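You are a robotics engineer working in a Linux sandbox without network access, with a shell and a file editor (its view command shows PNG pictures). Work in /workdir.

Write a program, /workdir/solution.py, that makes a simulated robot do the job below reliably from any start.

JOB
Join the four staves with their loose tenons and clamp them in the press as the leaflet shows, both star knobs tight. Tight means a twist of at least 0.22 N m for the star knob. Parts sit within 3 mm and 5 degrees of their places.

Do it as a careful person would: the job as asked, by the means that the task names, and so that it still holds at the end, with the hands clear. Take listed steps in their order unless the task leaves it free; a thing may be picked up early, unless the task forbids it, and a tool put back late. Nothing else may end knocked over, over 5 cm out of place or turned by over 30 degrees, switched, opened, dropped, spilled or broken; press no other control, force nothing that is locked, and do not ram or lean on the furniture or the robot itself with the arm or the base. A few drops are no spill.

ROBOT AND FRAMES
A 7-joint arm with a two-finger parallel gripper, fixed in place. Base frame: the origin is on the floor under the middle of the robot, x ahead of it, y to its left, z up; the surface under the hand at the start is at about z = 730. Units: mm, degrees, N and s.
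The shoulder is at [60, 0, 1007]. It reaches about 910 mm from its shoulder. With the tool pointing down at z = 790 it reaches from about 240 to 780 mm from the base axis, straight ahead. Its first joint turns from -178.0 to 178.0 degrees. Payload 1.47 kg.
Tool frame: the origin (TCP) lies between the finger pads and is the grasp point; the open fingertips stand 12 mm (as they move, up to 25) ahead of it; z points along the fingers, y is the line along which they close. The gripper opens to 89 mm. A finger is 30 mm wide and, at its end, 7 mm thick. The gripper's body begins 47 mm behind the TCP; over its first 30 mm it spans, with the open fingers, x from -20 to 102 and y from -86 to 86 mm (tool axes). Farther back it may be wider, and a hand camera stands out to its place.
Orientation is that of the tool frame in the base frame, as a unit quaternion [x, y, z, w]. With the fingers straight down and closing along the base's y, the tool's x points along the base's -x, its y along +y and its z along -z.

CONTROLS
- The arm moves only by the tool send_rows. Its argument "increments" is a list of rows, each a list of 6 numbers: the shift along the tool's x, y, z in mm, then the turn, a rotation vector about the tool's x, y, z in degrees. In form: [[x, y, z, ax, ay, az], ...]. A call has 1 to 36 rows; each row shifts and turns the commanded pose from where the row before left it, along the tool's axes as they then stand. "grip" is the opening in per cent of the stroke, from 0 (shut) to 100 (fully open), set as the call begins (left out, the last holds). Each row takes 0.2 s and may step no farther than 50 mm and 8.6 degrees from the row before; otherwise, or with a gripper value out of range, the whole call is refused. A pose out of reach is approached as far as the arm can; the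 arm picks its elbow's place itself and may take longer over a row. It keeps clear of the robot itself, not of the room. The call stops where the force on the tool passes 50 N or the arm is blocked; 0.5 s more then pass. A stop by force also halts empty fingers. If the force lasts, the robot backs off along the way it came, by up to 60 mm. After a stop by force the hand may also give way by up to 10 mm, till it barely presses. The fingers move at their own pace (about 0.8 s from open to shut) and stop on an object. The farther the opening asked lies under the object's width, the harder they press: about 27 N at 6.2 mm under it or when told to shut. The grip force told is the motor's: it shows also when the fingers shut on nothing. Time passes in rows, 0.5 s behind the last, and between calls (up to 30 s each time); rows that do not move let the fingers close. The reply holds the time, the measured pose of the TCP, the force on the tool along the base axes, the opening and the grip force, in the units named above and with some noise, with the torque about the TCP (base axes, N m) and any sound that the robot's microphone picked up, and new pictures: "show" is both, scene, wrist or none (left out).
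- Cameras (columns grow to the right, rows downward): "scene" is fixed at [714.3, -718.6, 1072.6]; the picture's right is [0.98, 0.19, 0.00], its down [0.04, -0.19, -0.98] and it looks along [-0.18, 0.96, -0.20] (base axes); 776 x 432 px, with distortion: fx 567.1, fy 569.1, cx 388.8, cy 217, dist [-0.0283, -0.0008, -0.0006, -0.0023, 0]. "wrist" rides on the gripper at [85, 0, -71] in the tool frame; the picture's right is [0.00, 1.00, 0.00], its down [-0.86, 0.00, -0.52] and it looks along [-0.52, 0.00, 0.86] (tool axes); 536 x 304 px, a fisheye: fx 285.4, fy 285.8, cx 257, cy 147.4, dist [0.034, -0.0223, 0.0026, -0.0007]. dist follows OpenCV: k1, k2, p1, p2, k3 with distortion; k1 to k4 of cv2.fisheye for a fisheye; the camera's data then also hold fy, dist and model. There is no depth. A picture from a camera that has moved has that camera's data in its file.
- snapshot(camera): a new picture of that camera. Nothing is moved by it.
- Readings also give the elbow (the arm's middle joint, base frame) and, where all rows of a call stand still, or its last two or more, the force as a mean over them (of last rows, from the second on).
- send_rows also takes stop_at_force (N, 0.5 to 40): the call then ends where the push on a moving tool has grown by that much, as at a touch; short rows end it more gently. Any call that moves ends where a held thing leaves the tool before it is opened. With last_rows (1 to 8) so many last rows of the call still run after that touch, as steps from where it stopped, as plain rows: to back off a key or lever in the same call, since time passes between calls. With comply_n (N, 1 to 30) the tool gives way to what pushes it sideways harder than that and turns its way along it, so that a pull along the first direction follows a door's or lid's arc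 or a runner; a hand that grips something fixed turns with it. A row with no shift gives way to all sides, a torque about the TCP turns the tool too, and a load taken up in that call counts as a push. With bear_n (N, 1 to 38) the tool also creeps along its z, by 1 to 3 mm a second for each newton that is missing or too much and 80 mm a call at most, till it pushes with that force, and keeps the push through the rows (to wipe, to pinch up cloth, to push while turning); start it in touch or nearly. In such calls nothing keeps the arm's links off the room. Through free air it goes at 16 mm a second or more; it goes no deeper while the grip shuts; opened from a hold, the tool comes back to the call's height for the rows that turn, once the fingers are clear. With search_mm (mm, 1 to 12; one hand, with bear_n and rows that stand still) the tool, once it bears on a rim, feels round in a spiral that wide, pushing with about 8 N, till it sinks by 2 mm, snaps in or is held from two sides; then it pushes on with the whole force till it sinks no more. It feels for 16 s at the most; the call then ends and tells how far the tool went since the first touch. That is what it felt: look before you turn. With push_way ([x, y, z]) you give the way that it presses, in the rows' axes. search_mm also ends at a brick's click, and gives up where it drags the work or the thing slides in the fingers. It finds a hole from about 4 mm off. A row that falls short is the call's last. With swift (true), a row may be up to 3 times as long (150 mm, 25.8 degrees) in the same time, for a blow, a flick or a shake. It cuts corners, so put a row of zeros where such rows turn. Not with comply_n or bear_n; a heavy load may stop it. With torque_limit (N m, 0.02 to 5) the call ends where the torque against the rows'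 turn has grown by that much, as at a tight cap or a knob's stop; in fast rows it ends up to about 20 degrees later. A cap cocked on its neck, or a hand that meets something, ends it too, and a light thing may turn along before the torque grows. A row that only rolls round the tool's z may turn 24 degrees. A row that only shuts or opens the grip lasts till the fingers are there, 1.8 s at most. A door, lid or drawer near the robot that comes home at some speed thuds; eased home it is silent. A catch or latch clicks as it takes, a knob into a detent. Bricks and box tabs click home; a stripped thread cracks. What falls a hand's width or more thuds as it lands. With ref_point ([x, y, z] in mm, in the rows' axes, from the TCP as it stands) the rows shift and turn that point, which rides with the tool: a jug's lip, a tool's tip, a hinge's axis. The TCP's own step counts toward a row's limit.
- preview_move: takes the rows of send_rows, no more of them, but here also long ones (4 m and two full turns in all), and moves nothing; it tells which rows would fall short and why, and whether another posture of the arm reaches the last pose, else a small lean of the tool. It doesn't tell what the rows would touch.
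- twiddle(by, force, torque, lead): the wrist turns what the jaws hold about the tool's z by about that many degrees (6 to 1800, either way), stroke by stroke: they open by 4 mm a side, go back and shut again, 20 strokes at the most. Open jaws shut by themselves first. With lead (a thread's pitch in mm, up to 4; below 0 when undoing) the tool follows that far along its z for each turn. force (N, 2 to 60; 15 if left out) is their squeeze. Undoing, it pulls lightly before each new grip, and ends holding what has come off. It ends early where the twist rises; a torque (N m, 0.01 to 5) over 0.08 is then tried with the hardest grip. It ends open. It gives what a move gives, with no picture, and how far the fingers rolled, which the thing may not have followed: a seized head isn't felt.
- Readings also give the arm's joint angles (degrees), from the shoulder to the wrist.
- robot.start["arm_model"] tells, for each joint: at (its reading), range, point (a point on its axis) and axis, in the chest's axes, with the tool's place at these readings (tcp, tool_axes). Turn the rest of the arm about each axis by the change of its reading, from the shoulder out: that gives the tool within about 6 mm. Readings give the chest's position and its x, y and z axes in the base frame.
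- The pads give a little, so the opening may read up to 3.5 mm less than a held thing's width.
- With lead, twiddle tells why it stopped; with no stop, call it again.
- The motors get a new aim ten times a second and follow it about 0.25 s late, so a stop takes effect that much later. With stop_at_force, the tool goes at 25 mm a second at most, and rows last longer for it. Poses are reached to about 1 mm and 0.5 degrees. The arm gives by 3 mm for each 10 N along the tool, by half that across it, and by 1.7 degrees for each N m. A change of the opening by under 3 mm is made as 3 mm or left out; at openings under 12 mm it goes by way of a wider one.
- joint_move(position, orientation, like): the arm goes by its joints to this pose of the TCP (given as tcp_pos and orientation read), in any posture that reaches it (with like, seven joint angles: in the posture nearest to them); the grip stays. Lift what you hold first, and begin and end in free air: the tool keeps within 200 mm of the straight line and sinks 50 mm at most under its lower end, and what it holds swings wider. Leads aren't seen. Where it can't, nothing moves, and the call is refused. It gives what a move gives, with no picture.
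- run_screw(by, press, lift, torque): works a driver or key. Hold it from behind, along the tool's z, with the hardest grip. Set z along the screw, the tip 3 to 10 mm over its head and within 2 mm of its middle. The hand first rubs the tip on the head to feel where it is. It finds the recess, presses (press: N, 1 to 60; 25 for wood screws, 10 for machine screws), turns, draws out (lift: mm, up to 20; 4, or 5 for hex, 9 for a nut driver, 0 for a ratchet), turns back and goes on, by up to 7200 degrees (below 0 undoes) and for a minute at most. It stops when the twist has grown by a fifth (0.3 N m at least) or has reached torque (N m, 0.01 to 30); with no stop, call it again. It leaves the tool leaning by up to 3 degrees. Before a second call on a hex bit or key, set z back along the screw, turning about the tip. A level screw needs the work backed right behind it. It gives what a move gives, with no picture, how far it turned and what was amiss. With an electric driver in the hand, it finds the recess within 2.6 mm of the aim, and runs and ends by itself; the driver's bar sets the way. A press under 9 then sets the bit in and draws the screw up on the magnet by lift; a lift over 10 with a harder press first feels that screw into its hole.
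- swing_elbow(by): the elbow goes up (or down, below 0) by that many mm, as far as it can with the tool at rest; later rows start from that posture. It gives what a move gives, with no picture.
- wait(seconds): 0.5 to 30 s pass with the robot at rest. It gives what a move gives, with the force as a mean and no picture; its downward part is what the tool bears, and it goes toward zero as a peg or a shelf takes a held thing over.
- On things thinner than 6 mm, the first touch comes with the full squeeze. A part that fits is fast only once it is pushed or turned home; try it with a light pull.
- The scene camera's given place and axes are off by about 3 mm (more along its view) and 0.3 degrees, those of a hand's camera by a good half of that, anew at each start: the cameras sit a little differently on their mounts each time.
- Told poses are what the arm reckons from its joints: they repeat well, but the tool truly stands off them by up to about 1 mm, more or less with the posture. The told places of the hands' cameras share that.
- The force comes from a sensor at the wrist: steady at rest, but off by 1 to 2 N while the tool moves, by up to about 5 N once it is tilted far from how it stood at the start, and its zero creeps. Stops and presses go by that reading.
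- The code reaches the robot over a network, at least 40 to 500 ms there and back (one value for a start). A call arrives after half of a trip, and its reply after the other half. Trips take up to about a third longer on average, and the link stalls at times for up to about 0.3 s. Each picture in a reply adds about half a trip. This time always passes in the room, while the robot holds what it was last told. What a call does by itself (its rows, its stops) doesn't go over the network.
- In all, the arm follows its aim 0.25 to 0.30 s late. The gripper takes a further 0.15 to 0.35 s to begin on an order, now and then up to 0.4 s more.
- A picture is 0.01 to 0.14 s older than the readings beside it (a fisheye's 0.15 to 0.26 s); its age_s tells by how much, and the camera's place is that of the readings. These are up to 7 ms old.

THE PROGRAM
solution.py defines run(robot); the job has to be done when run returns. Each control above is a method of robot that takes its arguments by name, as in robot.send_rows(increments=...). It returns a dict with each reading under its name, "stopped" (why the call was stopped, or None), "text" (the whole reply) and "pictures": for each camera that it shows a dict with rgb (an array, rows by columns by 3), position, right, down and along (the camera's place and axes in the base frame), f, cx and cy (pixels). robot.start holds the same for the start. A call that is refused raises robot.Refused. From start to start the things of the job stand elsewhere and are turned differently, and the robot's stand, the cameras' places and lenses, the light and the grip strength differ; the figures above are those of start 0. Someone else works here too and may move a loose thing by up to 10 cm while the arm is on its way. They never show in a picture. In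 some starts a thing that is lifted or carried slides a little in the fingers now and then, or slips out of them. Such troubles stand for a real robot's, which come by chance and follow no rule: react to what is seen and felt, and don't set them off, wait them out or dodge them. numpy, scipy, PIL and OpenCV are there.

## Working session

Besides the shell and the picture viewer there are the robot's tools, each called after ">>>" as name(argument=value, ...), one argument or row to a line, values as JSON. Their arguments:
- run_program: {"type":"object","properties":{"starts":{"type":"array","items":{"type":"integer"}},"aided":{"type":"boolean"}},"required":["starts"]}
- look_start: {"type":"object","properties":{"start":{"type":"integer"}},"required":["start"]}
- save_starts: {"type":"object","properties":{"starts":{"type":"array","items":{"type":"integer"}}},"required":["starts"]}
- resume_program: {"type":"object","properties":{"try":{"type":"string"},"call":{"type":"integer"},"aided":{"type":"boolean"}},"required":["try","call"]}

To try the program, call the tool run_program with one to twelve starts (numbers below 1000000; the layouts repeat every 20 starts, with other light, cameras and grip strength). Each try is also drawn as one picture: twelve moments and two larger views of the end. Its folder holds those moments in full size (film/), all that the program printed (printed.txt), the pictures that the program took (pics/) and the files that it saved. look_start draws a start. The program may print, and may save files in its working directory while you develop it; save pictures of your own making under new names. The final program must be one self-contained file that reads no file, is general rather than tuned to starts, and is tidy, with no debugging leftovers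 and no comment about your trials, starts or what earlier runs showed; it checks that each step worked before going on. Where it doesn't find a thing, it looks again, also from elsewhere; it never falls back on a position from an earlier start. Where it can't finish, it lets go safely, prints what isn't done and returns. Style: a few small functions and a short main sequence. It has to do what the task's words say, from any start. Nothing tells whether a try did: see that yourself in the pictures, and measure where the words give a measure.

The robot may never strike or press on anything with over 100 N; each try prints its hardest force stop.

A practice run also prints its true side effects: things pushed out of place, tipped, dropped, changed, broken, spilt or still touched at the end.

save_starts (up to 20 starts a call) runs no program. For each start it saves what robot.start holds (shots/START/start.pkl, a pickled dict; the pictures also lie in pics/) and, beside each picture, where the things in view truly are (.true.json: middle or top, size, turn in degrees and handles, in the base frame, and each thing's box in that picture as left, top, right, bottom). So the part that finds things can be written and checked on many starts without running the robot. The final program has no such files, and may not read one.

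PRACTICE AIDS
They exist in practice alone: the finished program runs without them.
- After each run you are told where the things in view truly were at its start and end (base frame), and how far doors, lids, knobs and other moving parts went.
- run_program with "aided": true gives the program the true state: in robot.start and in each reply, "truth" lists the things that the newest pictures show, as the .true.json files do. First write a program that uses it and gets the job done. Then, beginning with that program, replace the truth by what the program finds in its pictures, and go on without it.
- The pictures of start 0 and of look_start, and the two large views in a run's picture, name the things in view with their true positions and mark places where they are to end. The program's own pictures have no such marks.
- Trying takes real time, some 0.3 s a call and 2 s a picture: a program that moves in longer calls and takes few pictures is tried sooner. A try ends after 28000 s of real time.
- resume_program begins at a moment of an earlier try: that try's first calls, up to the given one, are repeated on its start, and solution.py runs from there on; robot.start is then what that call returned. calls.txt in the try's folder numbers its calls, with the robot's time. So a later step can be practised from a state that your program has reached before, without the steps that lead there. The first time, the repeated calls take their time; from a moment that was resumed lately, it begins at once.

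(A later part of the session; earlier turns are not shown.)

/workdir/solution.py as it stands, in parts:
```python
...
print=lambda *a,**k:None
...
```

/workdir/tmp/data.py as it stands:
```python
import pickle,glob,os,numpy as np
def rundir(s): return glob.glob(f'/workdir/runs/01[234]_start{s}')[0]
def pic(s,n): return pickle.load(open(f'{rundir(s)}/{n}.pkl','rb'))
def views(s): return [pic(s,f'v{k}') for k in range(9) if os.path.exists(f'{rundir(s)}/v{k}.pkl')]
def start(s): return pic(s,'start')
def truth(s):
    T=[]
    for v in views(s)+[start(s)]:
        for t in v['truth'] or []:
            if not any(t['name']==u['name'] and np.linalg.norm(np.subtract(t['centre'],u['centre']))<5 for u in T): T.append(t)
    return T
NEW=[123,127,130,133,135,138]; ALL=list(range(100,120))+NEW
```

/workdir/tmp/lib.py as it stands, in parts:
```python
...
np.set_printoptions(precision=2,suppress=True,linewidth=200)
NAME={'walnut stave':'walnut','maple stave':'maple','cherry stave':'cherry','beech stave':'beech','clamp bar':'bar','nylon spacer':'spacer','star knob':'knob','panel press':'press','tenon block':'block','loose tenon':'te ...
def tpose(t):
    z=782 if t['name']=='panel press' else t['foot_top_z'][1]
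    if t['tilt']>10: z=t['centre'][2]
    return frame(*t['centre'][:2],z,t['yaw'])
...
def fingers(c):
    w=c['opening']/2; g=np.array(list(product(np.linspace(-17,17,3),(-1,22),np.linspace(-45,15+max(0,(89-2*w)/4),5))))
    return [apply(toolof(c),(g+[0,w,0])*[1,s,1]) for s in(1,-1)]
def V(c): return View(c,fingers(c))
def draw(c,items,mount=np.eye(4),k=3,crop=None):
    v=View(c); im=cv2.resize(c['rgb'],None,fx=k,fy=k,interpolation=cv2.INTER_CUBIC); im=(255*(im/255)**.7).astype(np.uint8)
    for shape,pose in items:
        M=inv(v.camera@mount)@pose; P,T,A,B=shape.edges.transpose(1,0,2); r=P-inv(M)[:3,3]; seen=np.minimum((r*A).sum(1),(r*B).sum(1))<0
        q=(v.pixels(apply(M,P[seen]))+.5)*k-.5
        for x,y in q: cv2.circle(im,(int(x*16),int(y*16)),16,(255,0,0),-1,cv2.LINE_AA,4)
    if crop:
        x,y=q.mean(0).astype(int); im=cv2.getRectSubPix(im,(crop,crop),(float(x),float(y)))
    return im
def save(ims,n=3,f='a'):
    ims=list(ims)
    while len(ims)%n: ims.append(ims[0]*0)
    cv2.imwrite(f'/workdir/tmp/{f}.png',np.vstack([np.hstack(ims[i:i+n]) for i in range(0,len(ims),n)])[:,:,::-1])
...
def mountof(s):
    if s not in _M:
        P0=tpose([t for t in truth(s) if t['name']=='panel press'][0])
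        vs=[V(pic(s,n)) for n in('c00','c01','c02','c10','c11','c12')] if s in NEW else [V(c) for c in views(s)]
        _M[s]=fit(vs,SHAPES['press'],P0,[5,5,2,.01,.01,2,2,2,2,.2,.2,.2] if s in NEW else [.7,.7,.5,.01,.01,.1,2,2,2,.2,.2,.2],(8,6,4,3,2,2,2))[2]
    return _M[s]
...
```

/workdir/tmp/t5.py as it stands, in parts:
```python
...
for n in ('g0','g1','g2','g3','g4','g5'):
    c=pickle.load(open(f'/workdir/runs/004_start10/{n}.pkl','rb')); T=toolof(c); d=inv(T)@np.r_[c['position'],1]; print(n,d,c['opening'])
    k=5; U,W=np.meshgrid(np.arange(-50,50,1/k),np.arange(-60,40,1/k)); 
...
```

```bash
cd /workdir; cat > src/a_geometry.py <<'E'
"""Stack four staves with loose tenons in the panel press; clamp them with bar, spacers and knobs.

Poses are 4x4 matrices in the base frame (mm, degrees). A thing's own frame lies in the middle
of its top face, with x along its length and z up.
"""
from dataclasses import dataclass
from itertools import product
from typing import NamedTuple

import cv2
import numpy as np
from numpy.linalg import inv, norm
from scipy.spatial.transform import Rotation


class Trouble(Exception):
    """A step did not work out."""


def expect(condition, complaint):
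    if not condition:
        raise Trouble(complaint)


# ---------------------------------------------------------------- geometry

def rigid(rotation, position):
    pose = np.eye(4)
    pose[:3, :3], pose[:3, 3] = rotation, position
    return pose


def frame(x=0, y=0, z=0, yaw=0, pitch=0, roll=0):
    return rigid(Rotation.from_euler("ZYX", [yaw, pitch, roll], degrees=True).as_matrix(), [x, y, z])


def from_row(row):
    """The pose for a shift and a rotation vector."""
    return rigid(cv2.Rodrigues(np.radians(row[3:]))[0], row[:3])


def to_row(pose):
    return np.r_[pose[:3, 3], Rotation.from_matrix(pose[:3, :3]).as_rotvec(degrees=True)]


def apply(pose, points):
    return points @ pose[:3, :3].T + pose[:3, 3]


def raised(pose, height):
    return frame(z=height) @ pose


def apart(pose, other):
    return norm((pose - other)[:3, 3])


def unit(vectors):
    return vectors / (norm(vectors, axis=-1, keepdims=True) + 1e-9)


def heading(vector):
    return np.degrees(np.arctan2(vector[1], vector[0]))


def tilt(pose):
    return np.degrees(np.arccos(np.clip(pose[2, 2], -1, 1)))


def lattice(*spans, spacing=9):
    """Points that fill a box, given its span along each axis."""
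    return np.array(list(product(*(np.linspace(a, b, 2 + int(abs(b - a) / spacing)) for a, b in spans))))


def rectangle(length, width):
    return np.array([[1, -1], [1, 1], [-1, 1], [-1, -1]]) * [length / 2, width / 2]


def circle(diameter, sides=16, lobes=0):
    angle = np.arange(sides) * 2 * np.pi / sides
    return (diameter / 2 + lobes * np.cos(6 * angle))[:, None] * np.c_[np.cos(angle), np.sin(angle)]


def oblong(length, width):
    ring = circle(width, 6)[:, ::-1] * [-1, 1]
    return ring + np.sign(ring[:, :1].round(3)) * [(length - width) / 2, 0]
E
python - <<'E'
import numpy as np
exec(open('/workdir/src/a_geometry.py').read()); print(oblong(20,6).round(1))
E
cat > src/b_parts.py <<'E'


# ---------------------------------------------------------------- the parts and the job

def prism_edges(outline, wall):
    """Samples on the edges of an upright prism: point, tangent and the normals of both faces."""
    up, samples = np.array([0, 0, 1.0]), []
    corners = np.c_[outline, np.zeros(len(outline))]
    for before, corner, after in zip(np.roll(corners, 1, 0), corners, np.roll(corners, -1, 0)):
        along, count = unit(after - corner), max(1, int(norm(after - corner) ** 0.6))
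        side, last_side = np.cross(along, up), np.cross(unit(corner - before), up)
        tops = corner + np.outer((np.arange(count) + 0.8) / (count + 0.6), after - corner)
        samples += [[top, along, up, side if wall else up] for top in tops]
        if wall:
            samples += [[top - wall * up, along, -up, side] for top in tops]
            samples += [[corner - share * wall * up, up, last_side, side] for share in (0.25, 0.5, 0.75)]
    return samples


class Shape:
    """A prism with holes in its top face.

    colour: log brightness, log red/green and log green/blue, all against those of the mat.
    wall: how much of the height shows as a side wall. bite: how far the fingers reach down it.
    extras: further solid boxes, as (middle, size).
    """

    def __init__(self, outline, height, colour, holes=(), wall=None, bite=0, extras=()):
        self.outline, self.height, self.colour = outline, height, np.float32(colour)
        self.wall, self.bite = wall or height, bite
        self.length, self.width = np.ptp(outline, axis=0)
        self.round = self.length < 1.2 * self.width
        self.edges = np.array(prism_edges(outline, self.wall) + [s for hole in holes for s in prism_edges(hole, 0)])
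        self.boxes = [((0, 0, -height / 2), (self.length, self.width, height)), *extras]

    def points(self):
        return lattice((-self.length / 2, self.length / 2), (-self.width / 2, self.width / 2), (-self.height, 0))


def pair(outline, x):
    return [outline + [x, 0], outline - [x, 0]]


def stave(height, mortise, colour):
    holes = pair(oblong(20.6, 6.6), mortise) if mortise else ()
    return Shape(rectangle(228, 18), height, colour, holes, bite=22)


ROD_X, ROD_HEIGHT = 138, 185
RODS_AND_FEET = [((x, 0, ROD_HEIGHT / 2), (8, 8, ROD_HEIGHT)) for x in (-ROD_X, ROD_X)] + [((0, 0, -36), (280, 150, 12))]
PAPER = (0.7, 0.41, 0.09)
SHAPES = {
    "mat": Shape(rectangle(860, 330), 10, (0, 0, 0), extras=[((0, 0, -60), (3000, 3000, 100))]),
    "leaflet": Shape(rectangle(420, 297), 100, PAPER, wall=0.5, extras=[((0, 0, 0), (420, 297, 8))]),
    "press": Shape(rectangle(320, 80), 42, (0.63, 0.56, 0.30), [rectangle(228.8, 18.8)], 30, extras=RODS_AND_FEET),
    "block": Shape(rectangle(150, 90), 17, (0.53, 0.51, 0.20)),
    "walnut": stave(42, 70, (-0.24, 0.65, 0.22)),
    "maple": stave(34, 45, (0.87, 0.43, 0.17)),
    "cherry": stave(36, 80, (0.06, 0.92, 0.40)),
    "beech": stave(38, 0, (0.58, 0.60, 0.37)),
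    "bar": Shape(rectangle(320, 32), 22, (0.35, 0.61, 0.45), pair(circle(10.6, 8), ROD_X), bite=17),
    "tenon": Shape(oblong(20, 6), 30, (0.34, 0.60, 0.31), wall=16, bite=12.5),
    "spacer": Shape(circle(24), 10, (0.74, 0.40, 0.07), [circle(9.4, 8)], bite=7.5),
    "knob": Shape(circle(37, 36, lobes=2.4), 23, (-0.58, 0.37, 0.02), [circle(9.4, 8)], wall=13, bite=15),
}
SOCKETS = [frame(x, y, 18) for x in (-50, 0, 50) for y in (-24, 24)]


@dataclass(eq=False)
class Thing:
    name: str
    pose: np.ndarray
    base: "Thing" = None
    fitted: bool = False

    @property
    def shape(self):
        return SHAPES[self.name]


class Step(NamedTuple):
    """A part's top ends at (x, 0, z) of the thing it goes on; it engages `lead` mm above that."""
    part: str
    on: str
    x: float
    z: float
    lead: float


JOB = [
    Step("walnut", "press", 0, 30, 12),
    *(Step("tenon", "walnut", x, 15, 15) for x in (-70, 70)),
    Step("maple", "walnut", 0, 34, 15),
    *(Step("tenon", "maple", x, 15, 15) for x in (-45, 45)),
    Step("cherry", "maple", 0, 36, 15),
    *(Step("tenon", "cherry", x, 15, 15) for x in (-80, 80)),
    Step("beech", "cherry", 0, 38, 15),
    Step("bar", "press", 0, 160, 47),
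    *(Step("spacer", "press", x, 170, 25) for x in (-ROD_X, ROD_X)),
    *(Step("knob", "press", x, 201, 7) for x in (-ROD_X, ROD_X)),
]
E
cat > src/c_vision.py <<'E'


# ---------------------------------------------------------------- fitting shapes to pictures

class View:
    """A wrist picture in colours relative to the mat's, with what the hand hides blanked out."""

    def __init__(self, picture, hidden, mount):
        self.lens = picture
        axes = np.transpose([picture[key] for key in ("right", "down", "along")])
        self.camera = rigid(axes, picture["position"]) @ mount
        self.image = cv2.GaussianBlur(picture["rgb"].astype(np.float32), (0, 0), 0.6) + 10
        teal = self.image[..., 1:].min(2) > 1.35 * self.image[..., 0]
        self.shows_mat = teal.mean() > 0.02
        self.image /= np.median(self.image[teal], 0) if self.shows_mat else np.float32([66, 99, 105])
        for points in hidden:
            hull = cv2.convexHull(np.int32(self.pixels(apply(inv(self.camera), points)).round()))
            cv2.fillConvexPoly(self.image, hull, (np.nan,) * 3)

    def pixels(self, points):
        """Fisheye projection of points given in the camera's frame."""
        angle = np.arctan2(norm(points[..., :2], axis=-1), points[..., 2])
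        radius = angle * np.polyval([*self.lens["dist"][3::-1], 1], angle ** 2)
        scale, centre = [self.lens["f"], self.lens["fy"]], [self.lens["cx"], self.lens["cy"]]
        return np.float32(unit(points[..., :2]) * radius[..., None] * scale + centre)

    def sample(self, points):
        return cv2.remap(self.image, self.pixels(points), None, cv2.INTER_LINEAR, borderValue=(np.nan,) * 3)


def strongest_steps(colours, places, reach):
    """For rows of colours sampled at half-pixel places: where each row's edge is, and how clear (0 to 1)."""
    slope = norm(colours[:, 2:] - colours[:, :-2], axis=2)
    before, here, after, places = slope[:, :-2], slope[:, 1:-1], slope[:, 2:], places[2:-2]
    contrast = np.where((here >= before) & (here >= after), here / colours[:, 2:-2].mean(2), 0)
    best = np.arange(len(here)), (contrast / (contrast + 0.15) * np.exp(-0.7 * (places / reach) ** 2)).argmax(1)
    fraction = np.clip((after - before)[best] / ((2 * here - before - after)[best] + 1e-6), -1, 1)
    return places[best[1]] + fraction / 4, contrast[best] ** 2 / (contrast[best] ** 2 + 0.1 ** 2)


def edge_offsets(view, shape, pose, reach):
    """Search across the visible edges of a thing, whose pose is given in the camera's frame.

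    Returns for each sample the offset of the edge in pixels, its clarity, and how that offset
    answers to a small move of the thing (6 values) and of the camera (6 more).
    """
    points, tangents, *faces = shape.edges.transpose(1, 0, 2)
    rays = points - inv(pose)[:3, 3]
    facing = sum((rays * face).sum(1) < 0 for face in faces)
    shown = (facing == 1) | (facing == 2) & (tangents[:, 2] == 0)
    points, across = points[shown], unit(np.cross(rays, tangents))[shown]
    pixel = norm(rays[shown], axis=1, keepdims=True) / view.lens["f"]
    places = np.arange(-reach - 1, reach + 1.1, 0.5)
    colours = view.sample(apply(pose, points[:, None] + (across * pixel)[:, None] * places[:, None]))
    seen = np.isfinite(colours).all((1, 2))
    turned = across @ pose[:3, :3].T
    answer = np.c_[across, np.radians(np.cross(points, across)),
                   -turned, -np.radians(np.cross(apply(pose, points), turned))] / pixel
    return *strongest_steps(colours[seen], places, reach), answer[seen]


def fit(views, shape, guess, spread, reaches=(6, 4, 3, 2, 2)):
    """Pull a shape's edges onto those in the views.

    spread: how far the guess (6 values) and the camera's mount (6 more, if given) may be off.
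    Returns the share of the edges that were met, the pose, and the mount's correction.
    """
    free, change, prior = len(spread), np.zeros(12), np.diag(1 / np.square(spread))
    for reach in reaches:
        pose, mount = guess @ from_row(change[:6]), from_row(change[6:])
        found = [edge_offsets(view, shape, inv(view.camera @ mount) @ pose, reach) for view in views]
        offset, clarity, answer = (np.concatenate(column) for column in zip(*found))
        answer, step = answer[:, :free], np.zeros(free)
        for width in reach * np.array([1, 0.5, 0.25, 0.2]):
            weighted = answer.T * clarity / (1 + ((offset - answer @ step) / width) ** 2) ** 2
            step = np.linalg.solve(weighted @ answer + prior, weighted @ offset - prior @ change[:free])
        change[:free] += step
    met = clarity * np.exp(-(offset - answer @ step) ** 2)
    sideways = unit(answer[:, :3])[:, :2] ** 2
    share = np.sqrt(np.prod(met @ sideways / (sideways.sum(0) + 1)))
    return share, guess @ from_row(change[:6]), from_row(change[6:])
E
cat > src/d_find.py <<'E'


# ---------------------------------------------------------------- finding things

def room(points, things, radii=0):
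    """How far each point stays from the things; a gap above a thing counts fourfold."""
    gaps = np.full(len(points), 1e3)
    for thing in things:
        local = apply(inv(thing.pose), points)
        for middle, size in thing.shape.boxes:
            x, y, z = (np.abs(local - middle) - np.divide(size, 2)).T - radii
            gaps = np.minimum(gaps, np.maximum(np.maximum(x, y), 4 * z))
    return gaps


def colour_map(views, colour, points):
    """How well a grid of points has this colour (0 to 1); the nearest views count most."""
    total, weights = 0, 1e-3
    for view in views:
        seen = np.float32(apply(inv(view.camera), points))
        red, green, blue = np.log(view.sample(seen)).transpose(2, 0, 1)
        off = [((red + green + blue) / 3 - colour[0]) / 0.25, (red - green - colour[1]) / 0.06, (green - blue - colour[2]) / 0.06]
        likeness, weight = np.exp(-0.5 * np.square(off).sum(0)), (400 / norm(seen, axis=-1)) ** 6
        total, weights = total + np.nan_to_num(likeness) * weight, weights + np.isfinite(likeness) * weight
    return np.float32(total / weights)


def stand_out(picture, outline):
    """How far a face of this outline (in cells) would stand out from its surroundings, at each cell."""
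    half = int(np.abs(outline).max()) + 7
    face = np.zeros((2 * half + 1,) * 2, np.float32)
    cv2.fillPoly(face, [np.int32(16 * (outline + half))], 1, shift=4)
    rim = cv2.dilate(face, np.ones((9, 9))) - cv2.dilate(face, np.ones((3, 3)))
    inside, around = (cv2.filter2D(picture, -1, k / k.sum(), borderType=cv2.BORDER_CONSTANT) for k in (face, rim))
    return inside * (1 - around) ** 2


def spots(views, shape, plane, span, allowed=lambda points: True, cell=3):
    """The likeliest places of a shape's top face in a rectangle of a plane, as (score, pose)."""
    xs, ys = (np.arange(-side / 2, side / 2, cell) for side in span)
    points = apply(plane, np.dstack(np.meshgrid(xs, ys, [0])))
    picture = colour_map(views, shape.colour, points)
    yaws = [0] if shape.round else np.arange(0, 180, 3)
    scores = np.array([stand_out(picture, shape.outline @ frame(yaw=-yaw)[:2, :2] / cell) for yaw in yaws])
    best = (scores.max(0).ravel() * allowed(points.reshape(-1, 3))).reshape(picture.shape)
    for _ in range(3):
        score, (column, row) = cv2.minMaxLoc(best)[1::2]
        yield score, plane @ frame(xs[column], ys[row], yaw=yaws[scores[:, row, column].argmax()])
        cv2.circle(best, (column, row), int(min(shape.width, 40) / cell), 0, -1)


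def guesses(shape, spot, mat):
    """The ways in which a thing may rest at a spot: on the mat, on the table, or across the mat's edge."""
    foot = raised(spot, mat.pose[2, 3] - spot[2, 3])
    if shape.round:
        phases = (0, 20, 40) if shape is SHAPES["knob"] else (0,)
        level = [frame(z=z + shape.height, yaw=phase) for z in (0, -10) for phase in phases]
        leans = [(45, 0), (45, 30)] if shape is SHAPES["knob"] else [(40, 0), (90, 0)]
        leaning = [frame(z=3, yaw=yaw, pitch=lean) @ frame(z=shape.height / 2, yaw=phase)
                   for yaw in range(0, 360, 30) for lean, phase in leans]
    else:
        level = [frame(x, y, z + shape.height) for x, y, z in product((-8, 0, 8), (-5, 0, 5), (0, -10))]
        leaning = [frame(z=shape.height - 3, pitch=lean) for lean in (-4, 4) if shape.bite]
    return [foot @ pose for pose in level + leaning]


def refit(views, shape, guess):
    """(share of edges met, pose) of a thing near a guess; a level thing stays level."""
    lean = 6 if tilt(guess) > 2 else 0.001
    return fit(views, shape, guess, [4, 4, 2 if lean > 1 else 0.5, lean if shape.round else 0.001, lean, 8])[:2]


def nearest(views, pose, count=3):
    return sorted(views, key=lambda view: apart(view.camera, pose))[:count]


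def find(views, name, others, around=None):
    """The pose of a thing that is none of the others, anywhere by the mat or around a pose; else None."""
    shape, mat = SHAPES[name], others[0]
    height = mat.pose[2, 3] + shape.height - 4
    if around is None:
        plane, span = raised(mat.pose @ frame(y=90), height - mat.pose[2, 3]), (1250, 660)
    else:
        plane, span = frame(*around[:2, 3], height), (shape.length + 260,) * 2

    def allowed(points):
        return (room(points, others) > 6) & (apply(inv(mat.pose), points)[:, 1] > -200)

    found = []
    for score, spot in spots(views, shape, plane, span, allowed):
        if score > 0.12:
            fits = [refit(nearest(views, spot), shape, guess) for guess in guesses(shape, spot, mat)]
            found += [(met * score ** 0.3 * (0.93 if tilt(pose) > 2 else 1), pose) for met, pose in fits if met > 0.33]
    return max(found, key=lambda entry: entry[0])[1] if found else None


def find_mat(views, table_height):
    """The mat, with its y pointing away from the robot."""
    shape = SHAPES["mat"]
    score, spot = next(spots(views, shape, frame(300, 0, table_height + shape.height), (1600, 2000), cell=10))
    spot = spot @ frame(yaw=180 * (spot[:2, 1] @ spot[:2, 3] < 0))
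    fits = [fit(views, shape, spot @ frame(x, y, yaw=yaw), [15, 15, 0.3, 0.001, 0.001, 3], (12, 8, 5, 3, 2))
            for x, y, yaw in product((-12, 0, 12), (-8, 8), (-1.5, 1.5))]
    expect(score > 0.15, "the mat is not in sight")
    return Thing("mat", max(fits, key=lambda entry: entry[0])[1])


def find_leaflet(views, mat):
    """The leaflet that leans behind the mat, found by its foot: a list of one thing, or none."""
    shape, foot = SHAPES["leaflet"], Shape(rectangle(420, 24), 1, PAPER)
    score, spot = next(spots(views, foot, mat.pose @ frame(y=240, z=-5), (1400, 200)))
    spot = spot @ frame(yaw=180 * (spot[:2, 1] @ mat.pose[:2, 1] < 0))
    fits = [fit(views, shape, spot @ frame(x, y, -5, roll=63) @ frame(y=shape.width / 2), [20, 5, 10, 1, 0.2, 2], (10, 7, 5, 3, 2))
            for x, y in product((-30, -15, 0, 15, 30), (-20, -10))]
    return [Thing("leaflet", max(fits, key=lambda entry: entry[0])[1])] if score > 0.08 else []
E
cd tmp; python - <<'E'
s=open('lib.py').read()
s=s.replace("[a-e]_*","[a-d]_*").replace("def V(c): return View(c,fingers(c))","def V(c): return View(c,fingers(c),np.eye(4))").replace("v=View(c); im","v=View(c,[],np.eye(4)); im")
open('lib.py','w').write(s)
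E
cat > t6.py <<'E'
from lib import *
import time
from multiprocessing import Pool
def one(s):
    cv2.setNumThreads(1)
    T=truth(s); vs=[V(c) for c in views(s)]; t0=time.time()
    pr=tpose([t for t in T if t['name']=='panel press'][0]); mat0=pr@frame(0,-50,-42)
    mat=find_mat(vs,730); things=[mat]+find_leaflet(vs,mat)
    line=f'{s} mat {to_row(inv(mat0)@mat.pose)[[0,1,2,5]].round(1)}'
    L=[t for t in T if 'leaf' in t['name']]
    if len(things)>1:
        f=inv(mat0)@things[1].pose@frame(y=-148.5); line+=f' leaf {f[:3,3].round()} {tilt(f):.0f}'
        if L: line+=str((inv(mat0)@tpose(L[0])@frame(y=-96.5))[:2,3].round())
    for n in('press','block','walnut','maple','cherry','bar','beech','spacer','spacer','knob','knob'):
        p=find(vs,n,things); ts=[t for t in T if NAME.get(t['name'])==n]
        if p is None: line+=f' {n[:3]} NONE'; continue
        things.append(Thing(n,p)); met=refit(nearest(vs,p),SHAPES[n],p)[0]
        c=apply(p,np.array([0,0,-SHAPES[n].height/2])); 
        t=min(ts,key=lambda t:norm(c[:2]-t['centre'][:2]),default=None)
        if t is None: continue
        e=norm(c-(t['centre'] if n!='press' else [*t['centre'][:2],761]))
        line+=f' {n[:3]} {met:.2f}/{e:.0f}'+('!' if e>5 else '')+(f' TILT{tilt(p):.0f}/{t["tilt"]}' if max(tilt(p),t['tilt'])>2 else '')
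        if n=='press':
            for v in vs: v.camera=v.camera@mountof(s)
    return line.replace('0.','.')+f' {time.time()-t0:.0f}s'
with Pool(2) as P:
    for l in P.imap(one,[int(a) for a in sys.argv[1:]] or ALL): print(l)
E
OMP_NUM_THREADS=1 python t6.py
```

```text
[[ 0.   3. ]
 [-9.6  1.5]
 [-9.6 -1.5]
 [-0.  -3. ]
 [ 9.6 -1.5]
 [ 9.6  1.5]]
100 mat [-3.9  1.4 -.2  .2] leaf [-245.  192.  -12.] 62 pre NONE blo .69/5 wal .77/5! map .72/3 che .78/5! bar .67/3 bee .74/4 spa .70/4 spa .55/378! TILT93/0 kno .69/4 kno .52/15! 33s
101 mat [ .9 -1.7 -.1 -.2] leaf [-253.  191.   -9.] 63[-257.  192.] pre .70/4 blo .76/1 wal .80/1 map .85/2 che .82/1 bar .75/4 bee .83/3 spa .70/2 spa .68/1 kno .76/2 kno .68/2 36s
102 mat [ 4.  -3.  -.1 -. ] leaf [-234.  189.   -9.] 62 pre .65/5 blo .60/3 wal .70/2 map .72/4 che .80/1 bar .64/4 bee .71/2 spa .71/11! spa .71/11! kno .81/13! kno .81/13! 33s
103 mat [ 1.9 -.3 -.1 -.4] leaf [-259.  195.  -18.] 63 pre .72/4 blo .78/1 wal .82/2 map .79/1 che .79/3 bar .87/2 bee .66/5! spa .52/318! TILT92/0 spa .52/318! TILT92/0 kno .69/1 kno .64/2 TILT44/44 32s
104 mat [-3.7 -4.6 -.1  . ] leaf [-235.  183.  -1.] 62 pre .65/5 blo .64/1 wal .74/2 map .74/1 che .80/0 bar .71/0 bee .80/1 spa .69/1 spa .65/0 kno .69/12! kno .69/12! 45s
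105 mat [-.9 -2.2 -.1 -.1] leaf [-22.  189.    1.] 62[-221.  193.] pre .66/3 blo .81/2 wal .70/2 map .84/1 che .78/1 bar .67/3 bee .84/1 spa .78/2 spa .76/2 kno .66/2 kno .65/2 41s
106 mat [-.5 -1.8  .   .1] leaf [-265.  193.   -7.] 62[-264.  194.] pre .76/3 blo .79/1 wal .79/1 map .79/1 che .84/0 bar .85/1 bee .72/1 spa .83/2 spa .83/2 kno .74/1 kno .73/1 35s
107 mat [ 1.4  1.1 -.3  .2] leaf [-267.  193.  -12.] 62 pre .56/11! blo .73/2 wal .60/2 map .70/2 che .65/3 bar .67/4 bee .61/1 spa .64/3 TILT32/0 spa .40/313! TILT92/0 kno .61/3 kno .60/4 TILT47/45 35s
108 mat [-2.4  .6 -.2  .3] leaf [-269.  195.  -13.] 63[-265.  192.] pre .77/3 blo .74/2 wal .75/1 map .79/1 che .74/1 bar .63/2 bee .85/0 spa .68/1 spa .62/238! TILT90/0 kno .68/2 kno .62/2 34s
109 mat [ 1.8 -2.3 -.   .1] leaf [-394.  31.   -8.] 63 pre .76/2 blo .73/1 wal .70/1 map .78/2 che .78/1 bar .71/2 bee .72/2 spa .67/1 spa .71/3 TILT37/0 kno .68/12! kno .68/12! 37s
110 mat [ 1.3 -1.5  .1  . ] leaf [-24.  196.   -7.] 62[-24.  197.] pre .55/2 blo .68/0 wal .74/1 map .72/1 che .73/1 bar .76/3 bee .66/1 spa .79/4 TILT36/38 spa .79/3 TILT36/38 kno .70/2 kno .76/1 35s
111 mat [ .5 -2.3 -.3  .1] leaf [-265.  192.  -1.] 61[-264.  194.] pre .82/3 blo .78/1 wal .82/1 map .77/2 che .85/1 bar .79/2 bee .73/1 spa .80/0 spa .77/1 kno .74/1 kno .70/2 31s
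112 mat [ 1.3 -.5 -.2 -.1] leaf [-218.  195.   -7.] 61[-219.  196.] pre .81/2 blo .75/1 wal .74/2 map .78/2 che .80/2 bar .76/2 bee .67/1 spa .75/1 spa .75/1 kno .73/2 kno .74/1 34s
113 mat [-3.8 -.4 -.3  .2] leaf [-287.  195.  -11.] 63 pre .78/3 blo .71/2 wal .75/2 map .79/1 che .72/1 bar .71/1 bee .77/1 spa .73/2 spa .69/1 kno .67/2 kno .55/1 TILT47/45 30s
114 mat [-2.  -1.3 -.4  .1] leaf [-386.  254.  -12.] 63[-291.  183.] pre .84/2 blo .82/1 wal .74/1 map .87/1 che .82/1 bar .77/3 bee NONE spa .74/1 spa .74/1 kno .76/2 kno .72/2 33s
115 mat [-3.6 -2.6 -.   .3] leaf [-282.  193.   -7.] 63 pre .49/5 blo .60/1 wal .66/0 map .76/1 che .68/2 bar .67/2 bee .74/2 spa .71/1 spa .71/1 kno .65/1 kno .48/11! TILT0/39 33s
116 mat [-4.   1.2  .   .2] leaf [-265.  184.   -7.] 63 pre .72/3 blo .72/1 wal .77/2 map .86/2 che .77/2 bar .72/1 bee .70/1 spa .76/1 spa .74/1 kno .77/1 kno .74/2 40s
117 mat [-4.3 -.7 -.1  .3] leaf [-262.  189.  -14.] 63 pre .63/2 blo .70/1 wal .73/3 map .81/1 che .82/2 bar .64/2 bee .79/1 spa .75/1 spa .68/1 kno .70/2 kno .68/1 41s
118 mat [-1.7  .2 -.2  .1] leaf [-294.  185.   -9.] 63 pre .77/0 blo .72/2 wal .77/2 map .80/2 che .79/2 bar .65/2 bee .83/2 spa .62/608! TILT93/90 spa .62/608! TILT93/90 kno .65/1 kno .66/1 35s
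119 mat [-1.5 -1.7 -.1  .2] leaf [-247.  191.  -14.] 62 pre .78/4 wal .81/1 map .76/1 che .79/0 bar .82/3 bee .80/1 spa .69/427! TILT90/0 spa .70/476! TILT90/0 kno .75/1 kno .73/1 39s
123 mat [ 1.9  2.1  .1 -. ] leaf [-258.  185.    4.] 61 pre .73/2 blo .77/2 wal .74/1 map .84/1 che .82/1 bar .81/2 bee .78/1 spa .73/2 spa .73/2 kno .71/2 kno .63/2 TILT44/44 33s
127 mat [-1.9 -.2 -.   .3] leaf [-271.  189.   -2.] 58[-271.  19.] pre .80/2 blo .88/1 wal .86/1 map .84/1 che .83/1 bar .85/3 bee .84/1 spa .76/1 spa .77/1 kno .75/2 kno .57/2 TILT48/45 39s
130 mat [1.2 .3 .3 .1] leaf [-347.  313.  -1.] 63[-239.  197.] pre .86/2 blo .87/1 wal .77/1 map .82/1 che .86/1 bar .84/1 bee .85/1 spa .74/1 spa .80/3 TILT38/38 kno .83/1 kno .83/1 37s
133 mat [-1.2  1.5 -.2  .1] leaf [-286.  198.  -14.] 63 pre .80/2 blo .72/1 wal .70/3 map .70/2 che .80/2 bar .72/2 bee .78/1 spa .71/2 spa .50/400! TILT92/0 kno .62/2 kno .51/2 TILT47/45 34s
135 mat [-.1  1.5 -.2 -.1] leaf [-278.  198.  -11.] 63 pre .76/1 blo .74/1 wal .83/1 map .78/1 che .83/1 bar .73/2 bee .78/1 spa .74/1 spa .76/1 kno .73/1 kno .42/4 TILT0/39 32s
138 mat [-2.3  1.7  .   .2] leaf [-293.  188.  -12.] 63[-292.  185.] pre .79/3 blo .82/2 wal .77/1 map .89/1 che .82/2 bar .80/2 bee .85/1 spa .79/3 spa .40/606! TILT93/90 kno .78/2 kno .77/1 33s
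```

```bash
cd /workdir/tmp; cat > t7.py <<'E'
from lib import *
ims=[]
for s,n in ((109,'leaflet'),(114,'leaflet'),(130,'leaflet'),(105,'leaflet'),(100,'press'),(114,'beech'),(103,'spacer'),(119,'spacer'),(138,'spacer')):
    T=truth(s); vs=[V(c) for c in views(s)]; mat0=tpose([t for t in T if t['name']=='panel press'][0])@frame(0,-50,-42)
    sh=SHAPES[n]; z=-5 if n=='leaflet' else sh.height-4
    pts=apply(mat0@frame(0,90,z),np.dstack(np.meshgrid(np.arange(-625,625,2.4),np.arange(330,-330,-2.4),[0])))
    im=(255*colour_map(vs,sh.colour,pts)).astype(np.uint8); cv2.putText(im,f'{s} {n}',(3,15),0,.5,255); ims.append(np.dstack([im]*3))
save(ims)
E
python t7.py
```

```text
(no output)
```

View /workdir/tmp/a.png

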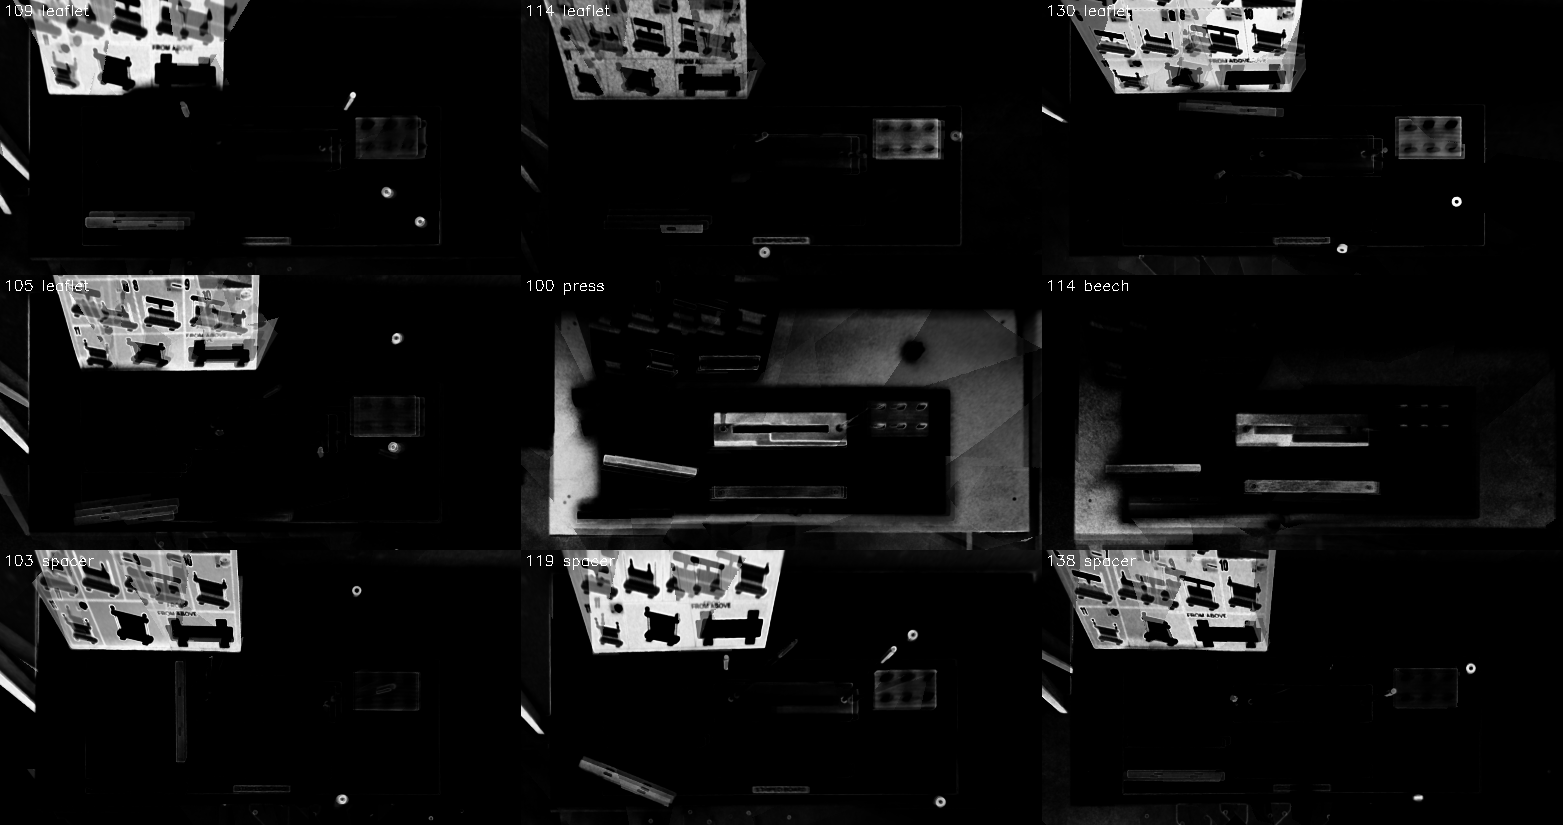

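```bash
cd /workdir; python - <<'E'
s=open('src/d_find.py').read()
a=s.index('def colour_map'); b=s.index('def stand_out')
s=s[:a]+'''def colour_map(views, colour, plane, span, cell):
    """A grid over a rectangle of a plane, and how well the views agree that it has this colour (0 to 1)."""
    points = apply(plane, np.dstack(np.meshgrid(*(np.arange(-side / 2, side / 2, cell) for side in span), [0])))
    total, weights = np.log(0.1) * 0.02, 0.02
    for view in views:
        seen = np.float32(apply(inv(view.camera), points))
        off = (np.log(view.sample(seen)) @ COLOUR_AXES.T - colour) / np.float32([0.25, 0.06, 0.06])
        likeness = np.log(0.1 + np.exp(-0.5 * (off ** 2).sum(2)))
        weight = np.isfinite(likeness) * (400 / norm(seen, axis=2)) ** 4
        total, weights = total + np.nan_to_num(likeness) * weight, weights + weight
    return points, np.float32(np.exp(total / weights) - 0.1)


'''+s[b:]
a=s.index('def spots'); b=s.index('def guesses')
s=s[:a]+'''def spots(views, shape, plane, span, allowed=lambda points: True, cell=3):
    """The likeliest places of a shape's top face in a rectangle of a plane, as (score, pose)."""
    points, picture = colour_map(views, shape.colour, plane, span, cell)
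    yaws = [0] if shape.round else np.arange(0, 180, 3)
    scores = np.array([stand_out(picture, shape.outline @ frame(yaw=-yaw)[:2, :2] / cell) for yaw in yaws])
    best = (scores.max(0).ravel() * allowed(points.reshape(-1, 3))).reshape(picture.shape)
    enough = max(0.06, 0.5 * best.max())
    for _ in range(5):
        score, (column, row) = cv2.minMaxLoc(best)[1::2]
        if score > enough:
            yield score, rigid(plane[:3, :3], points[row, column]) @ frame(yaw=yaws[scores[:, row, column].argmax()])
        cv2.circle(best, (column, row), int(max(shape.length / 3, 30) / cell), 0, -1)


'''+s[b:]
a=s.index('def find(views')
s=s[:a]+'''def find(views, name, others, around=None):
    """The pose of a thing that is none of the others, anywhere by the mat or around a pose; else None."""
    shape, mat = SHAPES[name], others[0]
    plane, span = mat.pose @ frame(0, 90, shape.height - 4), (1200, 660)
    if around is not None:
        plane, span = frame(*around[:2, 3], plane[2, 3]), (shape.length + 260,) * 2

    def allowed(points):
        free = [room(points + [0, 0, rise], others[1:]) > 6 for rise in (2 - shape.height, 10, 90)]
        return np.all(free, axis=0) & (apply(inv(mat.pose), points)[:, 1] > -200)

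    found = []
    for score, spot in spots(views, shape, plane, span, allowed):
        fits = [refit(nearest(views, spot), shape, guess) for guess in guesses(shape, spot, mat)]
        found += [(met * score ** 0.3 * (0.93 if tilt(pose) > 2 else 1), pose) for met, pose in fits if met > 0.33]
    return best_of(found) if found else None


def find_mat(views):
    """The mat, with its y pointing away from the robot."""
    shape, fits = SHAPES["mat"], []
    for _, spot in spots(views, shape, frame(300, 0, TABLE_HEIGHT + shape.height), (1600, 2000), cell=10):
        spot = spot @ frame(yaw=180 * (spot[:2, 1] @ spot[:2, 3] < 0))
        fits += [fit(views, shape, spot @ frame(x, y, yaw=yaw), [15, 15, 0.3, 0.001, 0.001, 3], (12, 8, 5, 3, 2))
                 for x, y, yaw in product((-12, 0, 12), (-8, 8), (-1.5, 1.5))]
    expect(fits, "the mat is not in sight")
    return Thing("mat", best_of(fits))


def find_leaflet(views, mat):
    """The leaflet that leans behind the mat, found by where its paper begins: a list of one thing, or none."""
    shape = SHAPES["leaflet"]
    points, paper = colour_map(views, shape.colour, mat.pose @ frame(0, 240, -8), (1400, 240), 3)
    strip = cv2.blur(paper, (int(shape.length / 3), 6), borderType=cv2.BORDER_CONSTANT)
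    score, (column, row) = cv2.minMaxLoc(strip[6:] - 2 * strip[:-6])[1::2]
    foot = rigid(mat.pose[:3, :3], points[row + 3, column])
    fits = [fit(views, shape, foot @ frame(x, roll=63) @ frame(y=shape.width / 2), [20, 3, 5, 0.3, 0.1, 1], (10, 7, 5, 3, 2))
            for x in range(-30, 31, 15)]
    return [Thing("leaflet", best_of(fits))] if score > 0.08 else []
'''
s=s.replace('''def room(points''','''TABLE_HEIGHT = 730
COLOUR_AXES = np.float32([[1 / 3, 1 / 3, 1 / 3], [1, -1, 0], [0, 1, -1]])


def best_of(scored):
    return max(scored, key=lambda entry: entry[0])[1]


def room(points''')
open('src/d_find.py','w').write(s)
E
cd tmp; sed -i 's/find_mat(vs,730)/find_mat(vs)/; s/return line.replace(.0\..,.\..)/return line.replace(" 0."," .")/' t6.py; OMP_NUM_THREADS=1 python t6.py
```

```text
100 mat [-3.9  1.4 -0.2  .2] leaf [-245.  192.  -12.] 63 pre .77/4 blo .71/1 wal .81/3 map .80/1 che .80/1 bar .75/0 bee .85/0 spa .70/1 spa .70/1 kno .69/1 kno .69/1 45s
101 mat [ .9 -1.7 -0.1 -0.2] leaf [-253.  190.   -7.] 63[-257.  192.] pre .70/4 blo .76/1 wal .80/1 map .84/2 che .82/1 bar .75/4 bee .83/2 spa .70/2 spa .70/2 kno .76/2 kno .76/2 47s
102 mat [ 4.  -3.  -0.1 -0. ] leaf [-234.  190.  -10.] 63 pre .65/5 blo .60/3 wal .70/2 map .72/4 che .79/1 bar .64/4 bee .73/5 spa .72/11! spa .73/4 TILT39/0 kno .75/2 kno .75/2 41s
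103 mat [ 1.9 -0.3 -0.1 -0.4] leaf [-258.  193.  -15.] 63 pre .72/4 blo .78/1 wal .82/2 map .79/1 che .79/3 bar .87/2 bee .66/5! spa .52/317! TILT92/0 spa .52/317! TILT92/0 kno .68/1 kno .68/1 39s
104 mat [-3.7 -4.6 -0.1  . ] leaf [-235.  183.  -10.] 63 pre .67/5 blo .65/1 wal .74/2 map .74/1 che .80/1 bar .71/0 bee .80/1 spa .69/1 spa .69/1 kno .69/12! kno .61/1 50s
105 mat [-0.9 -2.2 -0.1 -0.1] leaf [-220.  189.    1.] 63[-221.  193.] pre .66/3 blo .81/2 wal .70/2 map .84/1 che .78/1 bar .74/2 bee .84/1 spa .77/2 spa .77/2 kno .66/2 kno .66/2 34s
106 mat [-0.5 -1.8  .   .1] leaf [-266.  193.   -6.] 63[-264.  194.] pre .76/3 blo .79/1 wal .79/1 map .79/1 che .84/0 bar .84/1 bee .72/1 spa .83/2 spa .74/1 kno .74/1 kno .74/1 41s
107 mat [ 1.4  1.1 -0.3  .2] leaf [-267.  193.  -12.] 63 pre .56/11! blo .73/2 wal .60/2 map .70/1 che .64/3 bar .65/3 bee .61/1 spa .65/2 TILT32/0 spa .51/267! TILT90/0 kno .62/3 kno .62/3 42s
108 mat [-2.4  .6 -0.2  .3] leaf [-269.  195.  -12.] 63[-265.  192.] pre .77/3 blo .74/2 wal .75/2 map .79/1 che .74/1 bar .63/2 bee .84/0 spa .68/1 spa .68/1 kno .68/2 kno .68/2 41s
109 mat [ 1.8 -2.3 -0.   .1] leaf [-300.  197.  -10.] 63 pre .74/2 blo .73/1 wal .70/1 map .78/2 che .79/1 bar .71/2 bee .72/2 spa .66/1 spa .66/1 kno .68/12! kno .64/1 41s
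110 mat [ 1.3 -1.5  .1  . ] leaf [-240.  196.   -7.] 63[-240.  197.] pre .55/2 blo .68/1 wal .74/1 map .71/1 che .73/1 bar .76/3 bee .67/1 spa .78/4 TILT36/38 spa .64/2 kno .77/1 kno .70/2 41s
111 mat [ .5 -2.3 -0.3  .1] leaf [-265.  192.  -10.] 63[-264.  194.] pre .82/3 blo .78/1 wal .82/1 map .75/1 che .85/1 bar .79/2 bee .74/1 spa .80/0 spa .80/0 kno .74/1 kno .74/1 37s
112 mat [ 1.3 -0.5 -0.2 -0.1] leaf [-218.  196.   -9.] 63[-219.  196.] pre .81/2 blo .74/1 wal .73/2 map .79/2 che .79/2 bar .76/3 bee .68/1 spa .75/1 spa .72/1 kno .75/1 kno .75/1 34s
113 mat [-3.8 -0.4 -0.3  .2] leaf [-287.  194.  -10.] 63 pre .78/3 blo .71/2 wal .75/2 map .79/1 che .73/1 bar .71/2 bee .78/1 spa .73/2 spa .73/2 kno .67/2 kno .67/2 37s
114 mat [-2.  -1.3 -0.4  .1] leaf [-291.  183.  -10.] 63[-291.  183.] pre .84/2 blo .81/1 wal .75/2 map .87/1 che .82/1 bar .77/1 bee NONE spa .74/1 spa .74/1 kno .76/2 kno .76/2 45s
115 mat [-3.6 -2.6 -0.   .3] leaf [-282.  194.   -8.] 63 pre .48/5 blo .61/1 wal .66/0 map .76/1 che .67/2 bar .67/1 bee .74/2 spa .71/1 spa .69/0 kno .65/1 kno .65/1 46s
116 mat [-4.   1.2  .   .2] leaf [-265.  184.   -7.] 63 pre .72/3 blo .71/1 wal .78/2 map .86/2 che .77/2 bar .72/1 bee .71/1 spa .76/1 spa .76/1 kno .77/1 kno .77/1 41s
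117 mat [-4.3 -0.7 -0.1  .3] leaf [-262.  188.  -13.] 63 pre .63/2 blo .69/1 wal .73/3 map .81/1 che .82/2 bar .64/2 bee .79/0 spa .74/1 spa .74/1 kno .70/2 kno .70/2 35s
118 mat [-1.7  .2 -0.2  .1] leaf [-294.  185.   -9.] 63 pre .77/0 blo .73/2 wal .77/2 map .79/2 che .78/2 bar .65/2 bee .83/2 spa .76/2 spa .76/2 kno .65/1 kno .65/1 38s
119 mat [-1.5 -1.7 -0.1  .2] leaf [-246.  191.  -13.] 63 pre .78/4 wal .81/1 map .77/1 che .79/0 bar .81/3 bee .80/1 spa .78/2 spa .63/1 kno .75/1 kno .75/1 36s
123 mat [ 1.9  2.1  .1 -0. ] leaf [-258.  186.    1.] 63 pre .72/2 blo .77/2 wal .74/1 map .84/1 che .82/1 bar .81/2 bee .78/1 spa .73/2 spa .69/3 kno .71/2 kno .71/2 32s
127 mat [-1.9 -0.2 -0.   .3] leaf [-274.  189.   -3.] 63[-271.  190.] pre .80/2 blo .88/1 wal .86/1 map .84/1 che .83/1 bar .85/3 bee .84/1 spa .76/1 spa .76/1 kno .75/2 kno .75/2 48s
130 mat [1.2 .3 .3 .1] leaf [-239.  196.    5.] 63[-239.  197.] pre .86/2 blo .86/1 wal .77/1 map .82/1 che .86/2 bar .84/1 bee .85/1 spa .74/1 spa .74/1 kno .84/1 kno .74/1 33s
133 mat [-1.2  1.5 -0.2  .1] leaf [-286.  198.  -12.] 63 pre .79/2 blo .72/1 wal .70/3 map .69/2 che .80/2 bar .71/1 bee .78/2 spa .70/2 spa .70/2 kno .62/2 kno .62/2 33s
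135 mat [-0.1  1.5 -0.2 -0.1] leaf [-278.  197.  -10.] 63 pre .76/1 blo .74/1 wal .83/1 map .77/1 che .83/1 bar .73/1 bee .79/1 spa .74/1 spa .74/1 kno .73/1 kno .73/1 34s
138 mat [-2.3  1.7  .   .2] leaf [-297.  187.  -10.] 63[-292.  185.] pre .79/3 blo .82/2 wal .77/1 map .89/1 che .82/1 bar .80/2 bee .85/1 spa .79/3 spa .79/3 kno .78/2 kno .78/2 34s
```

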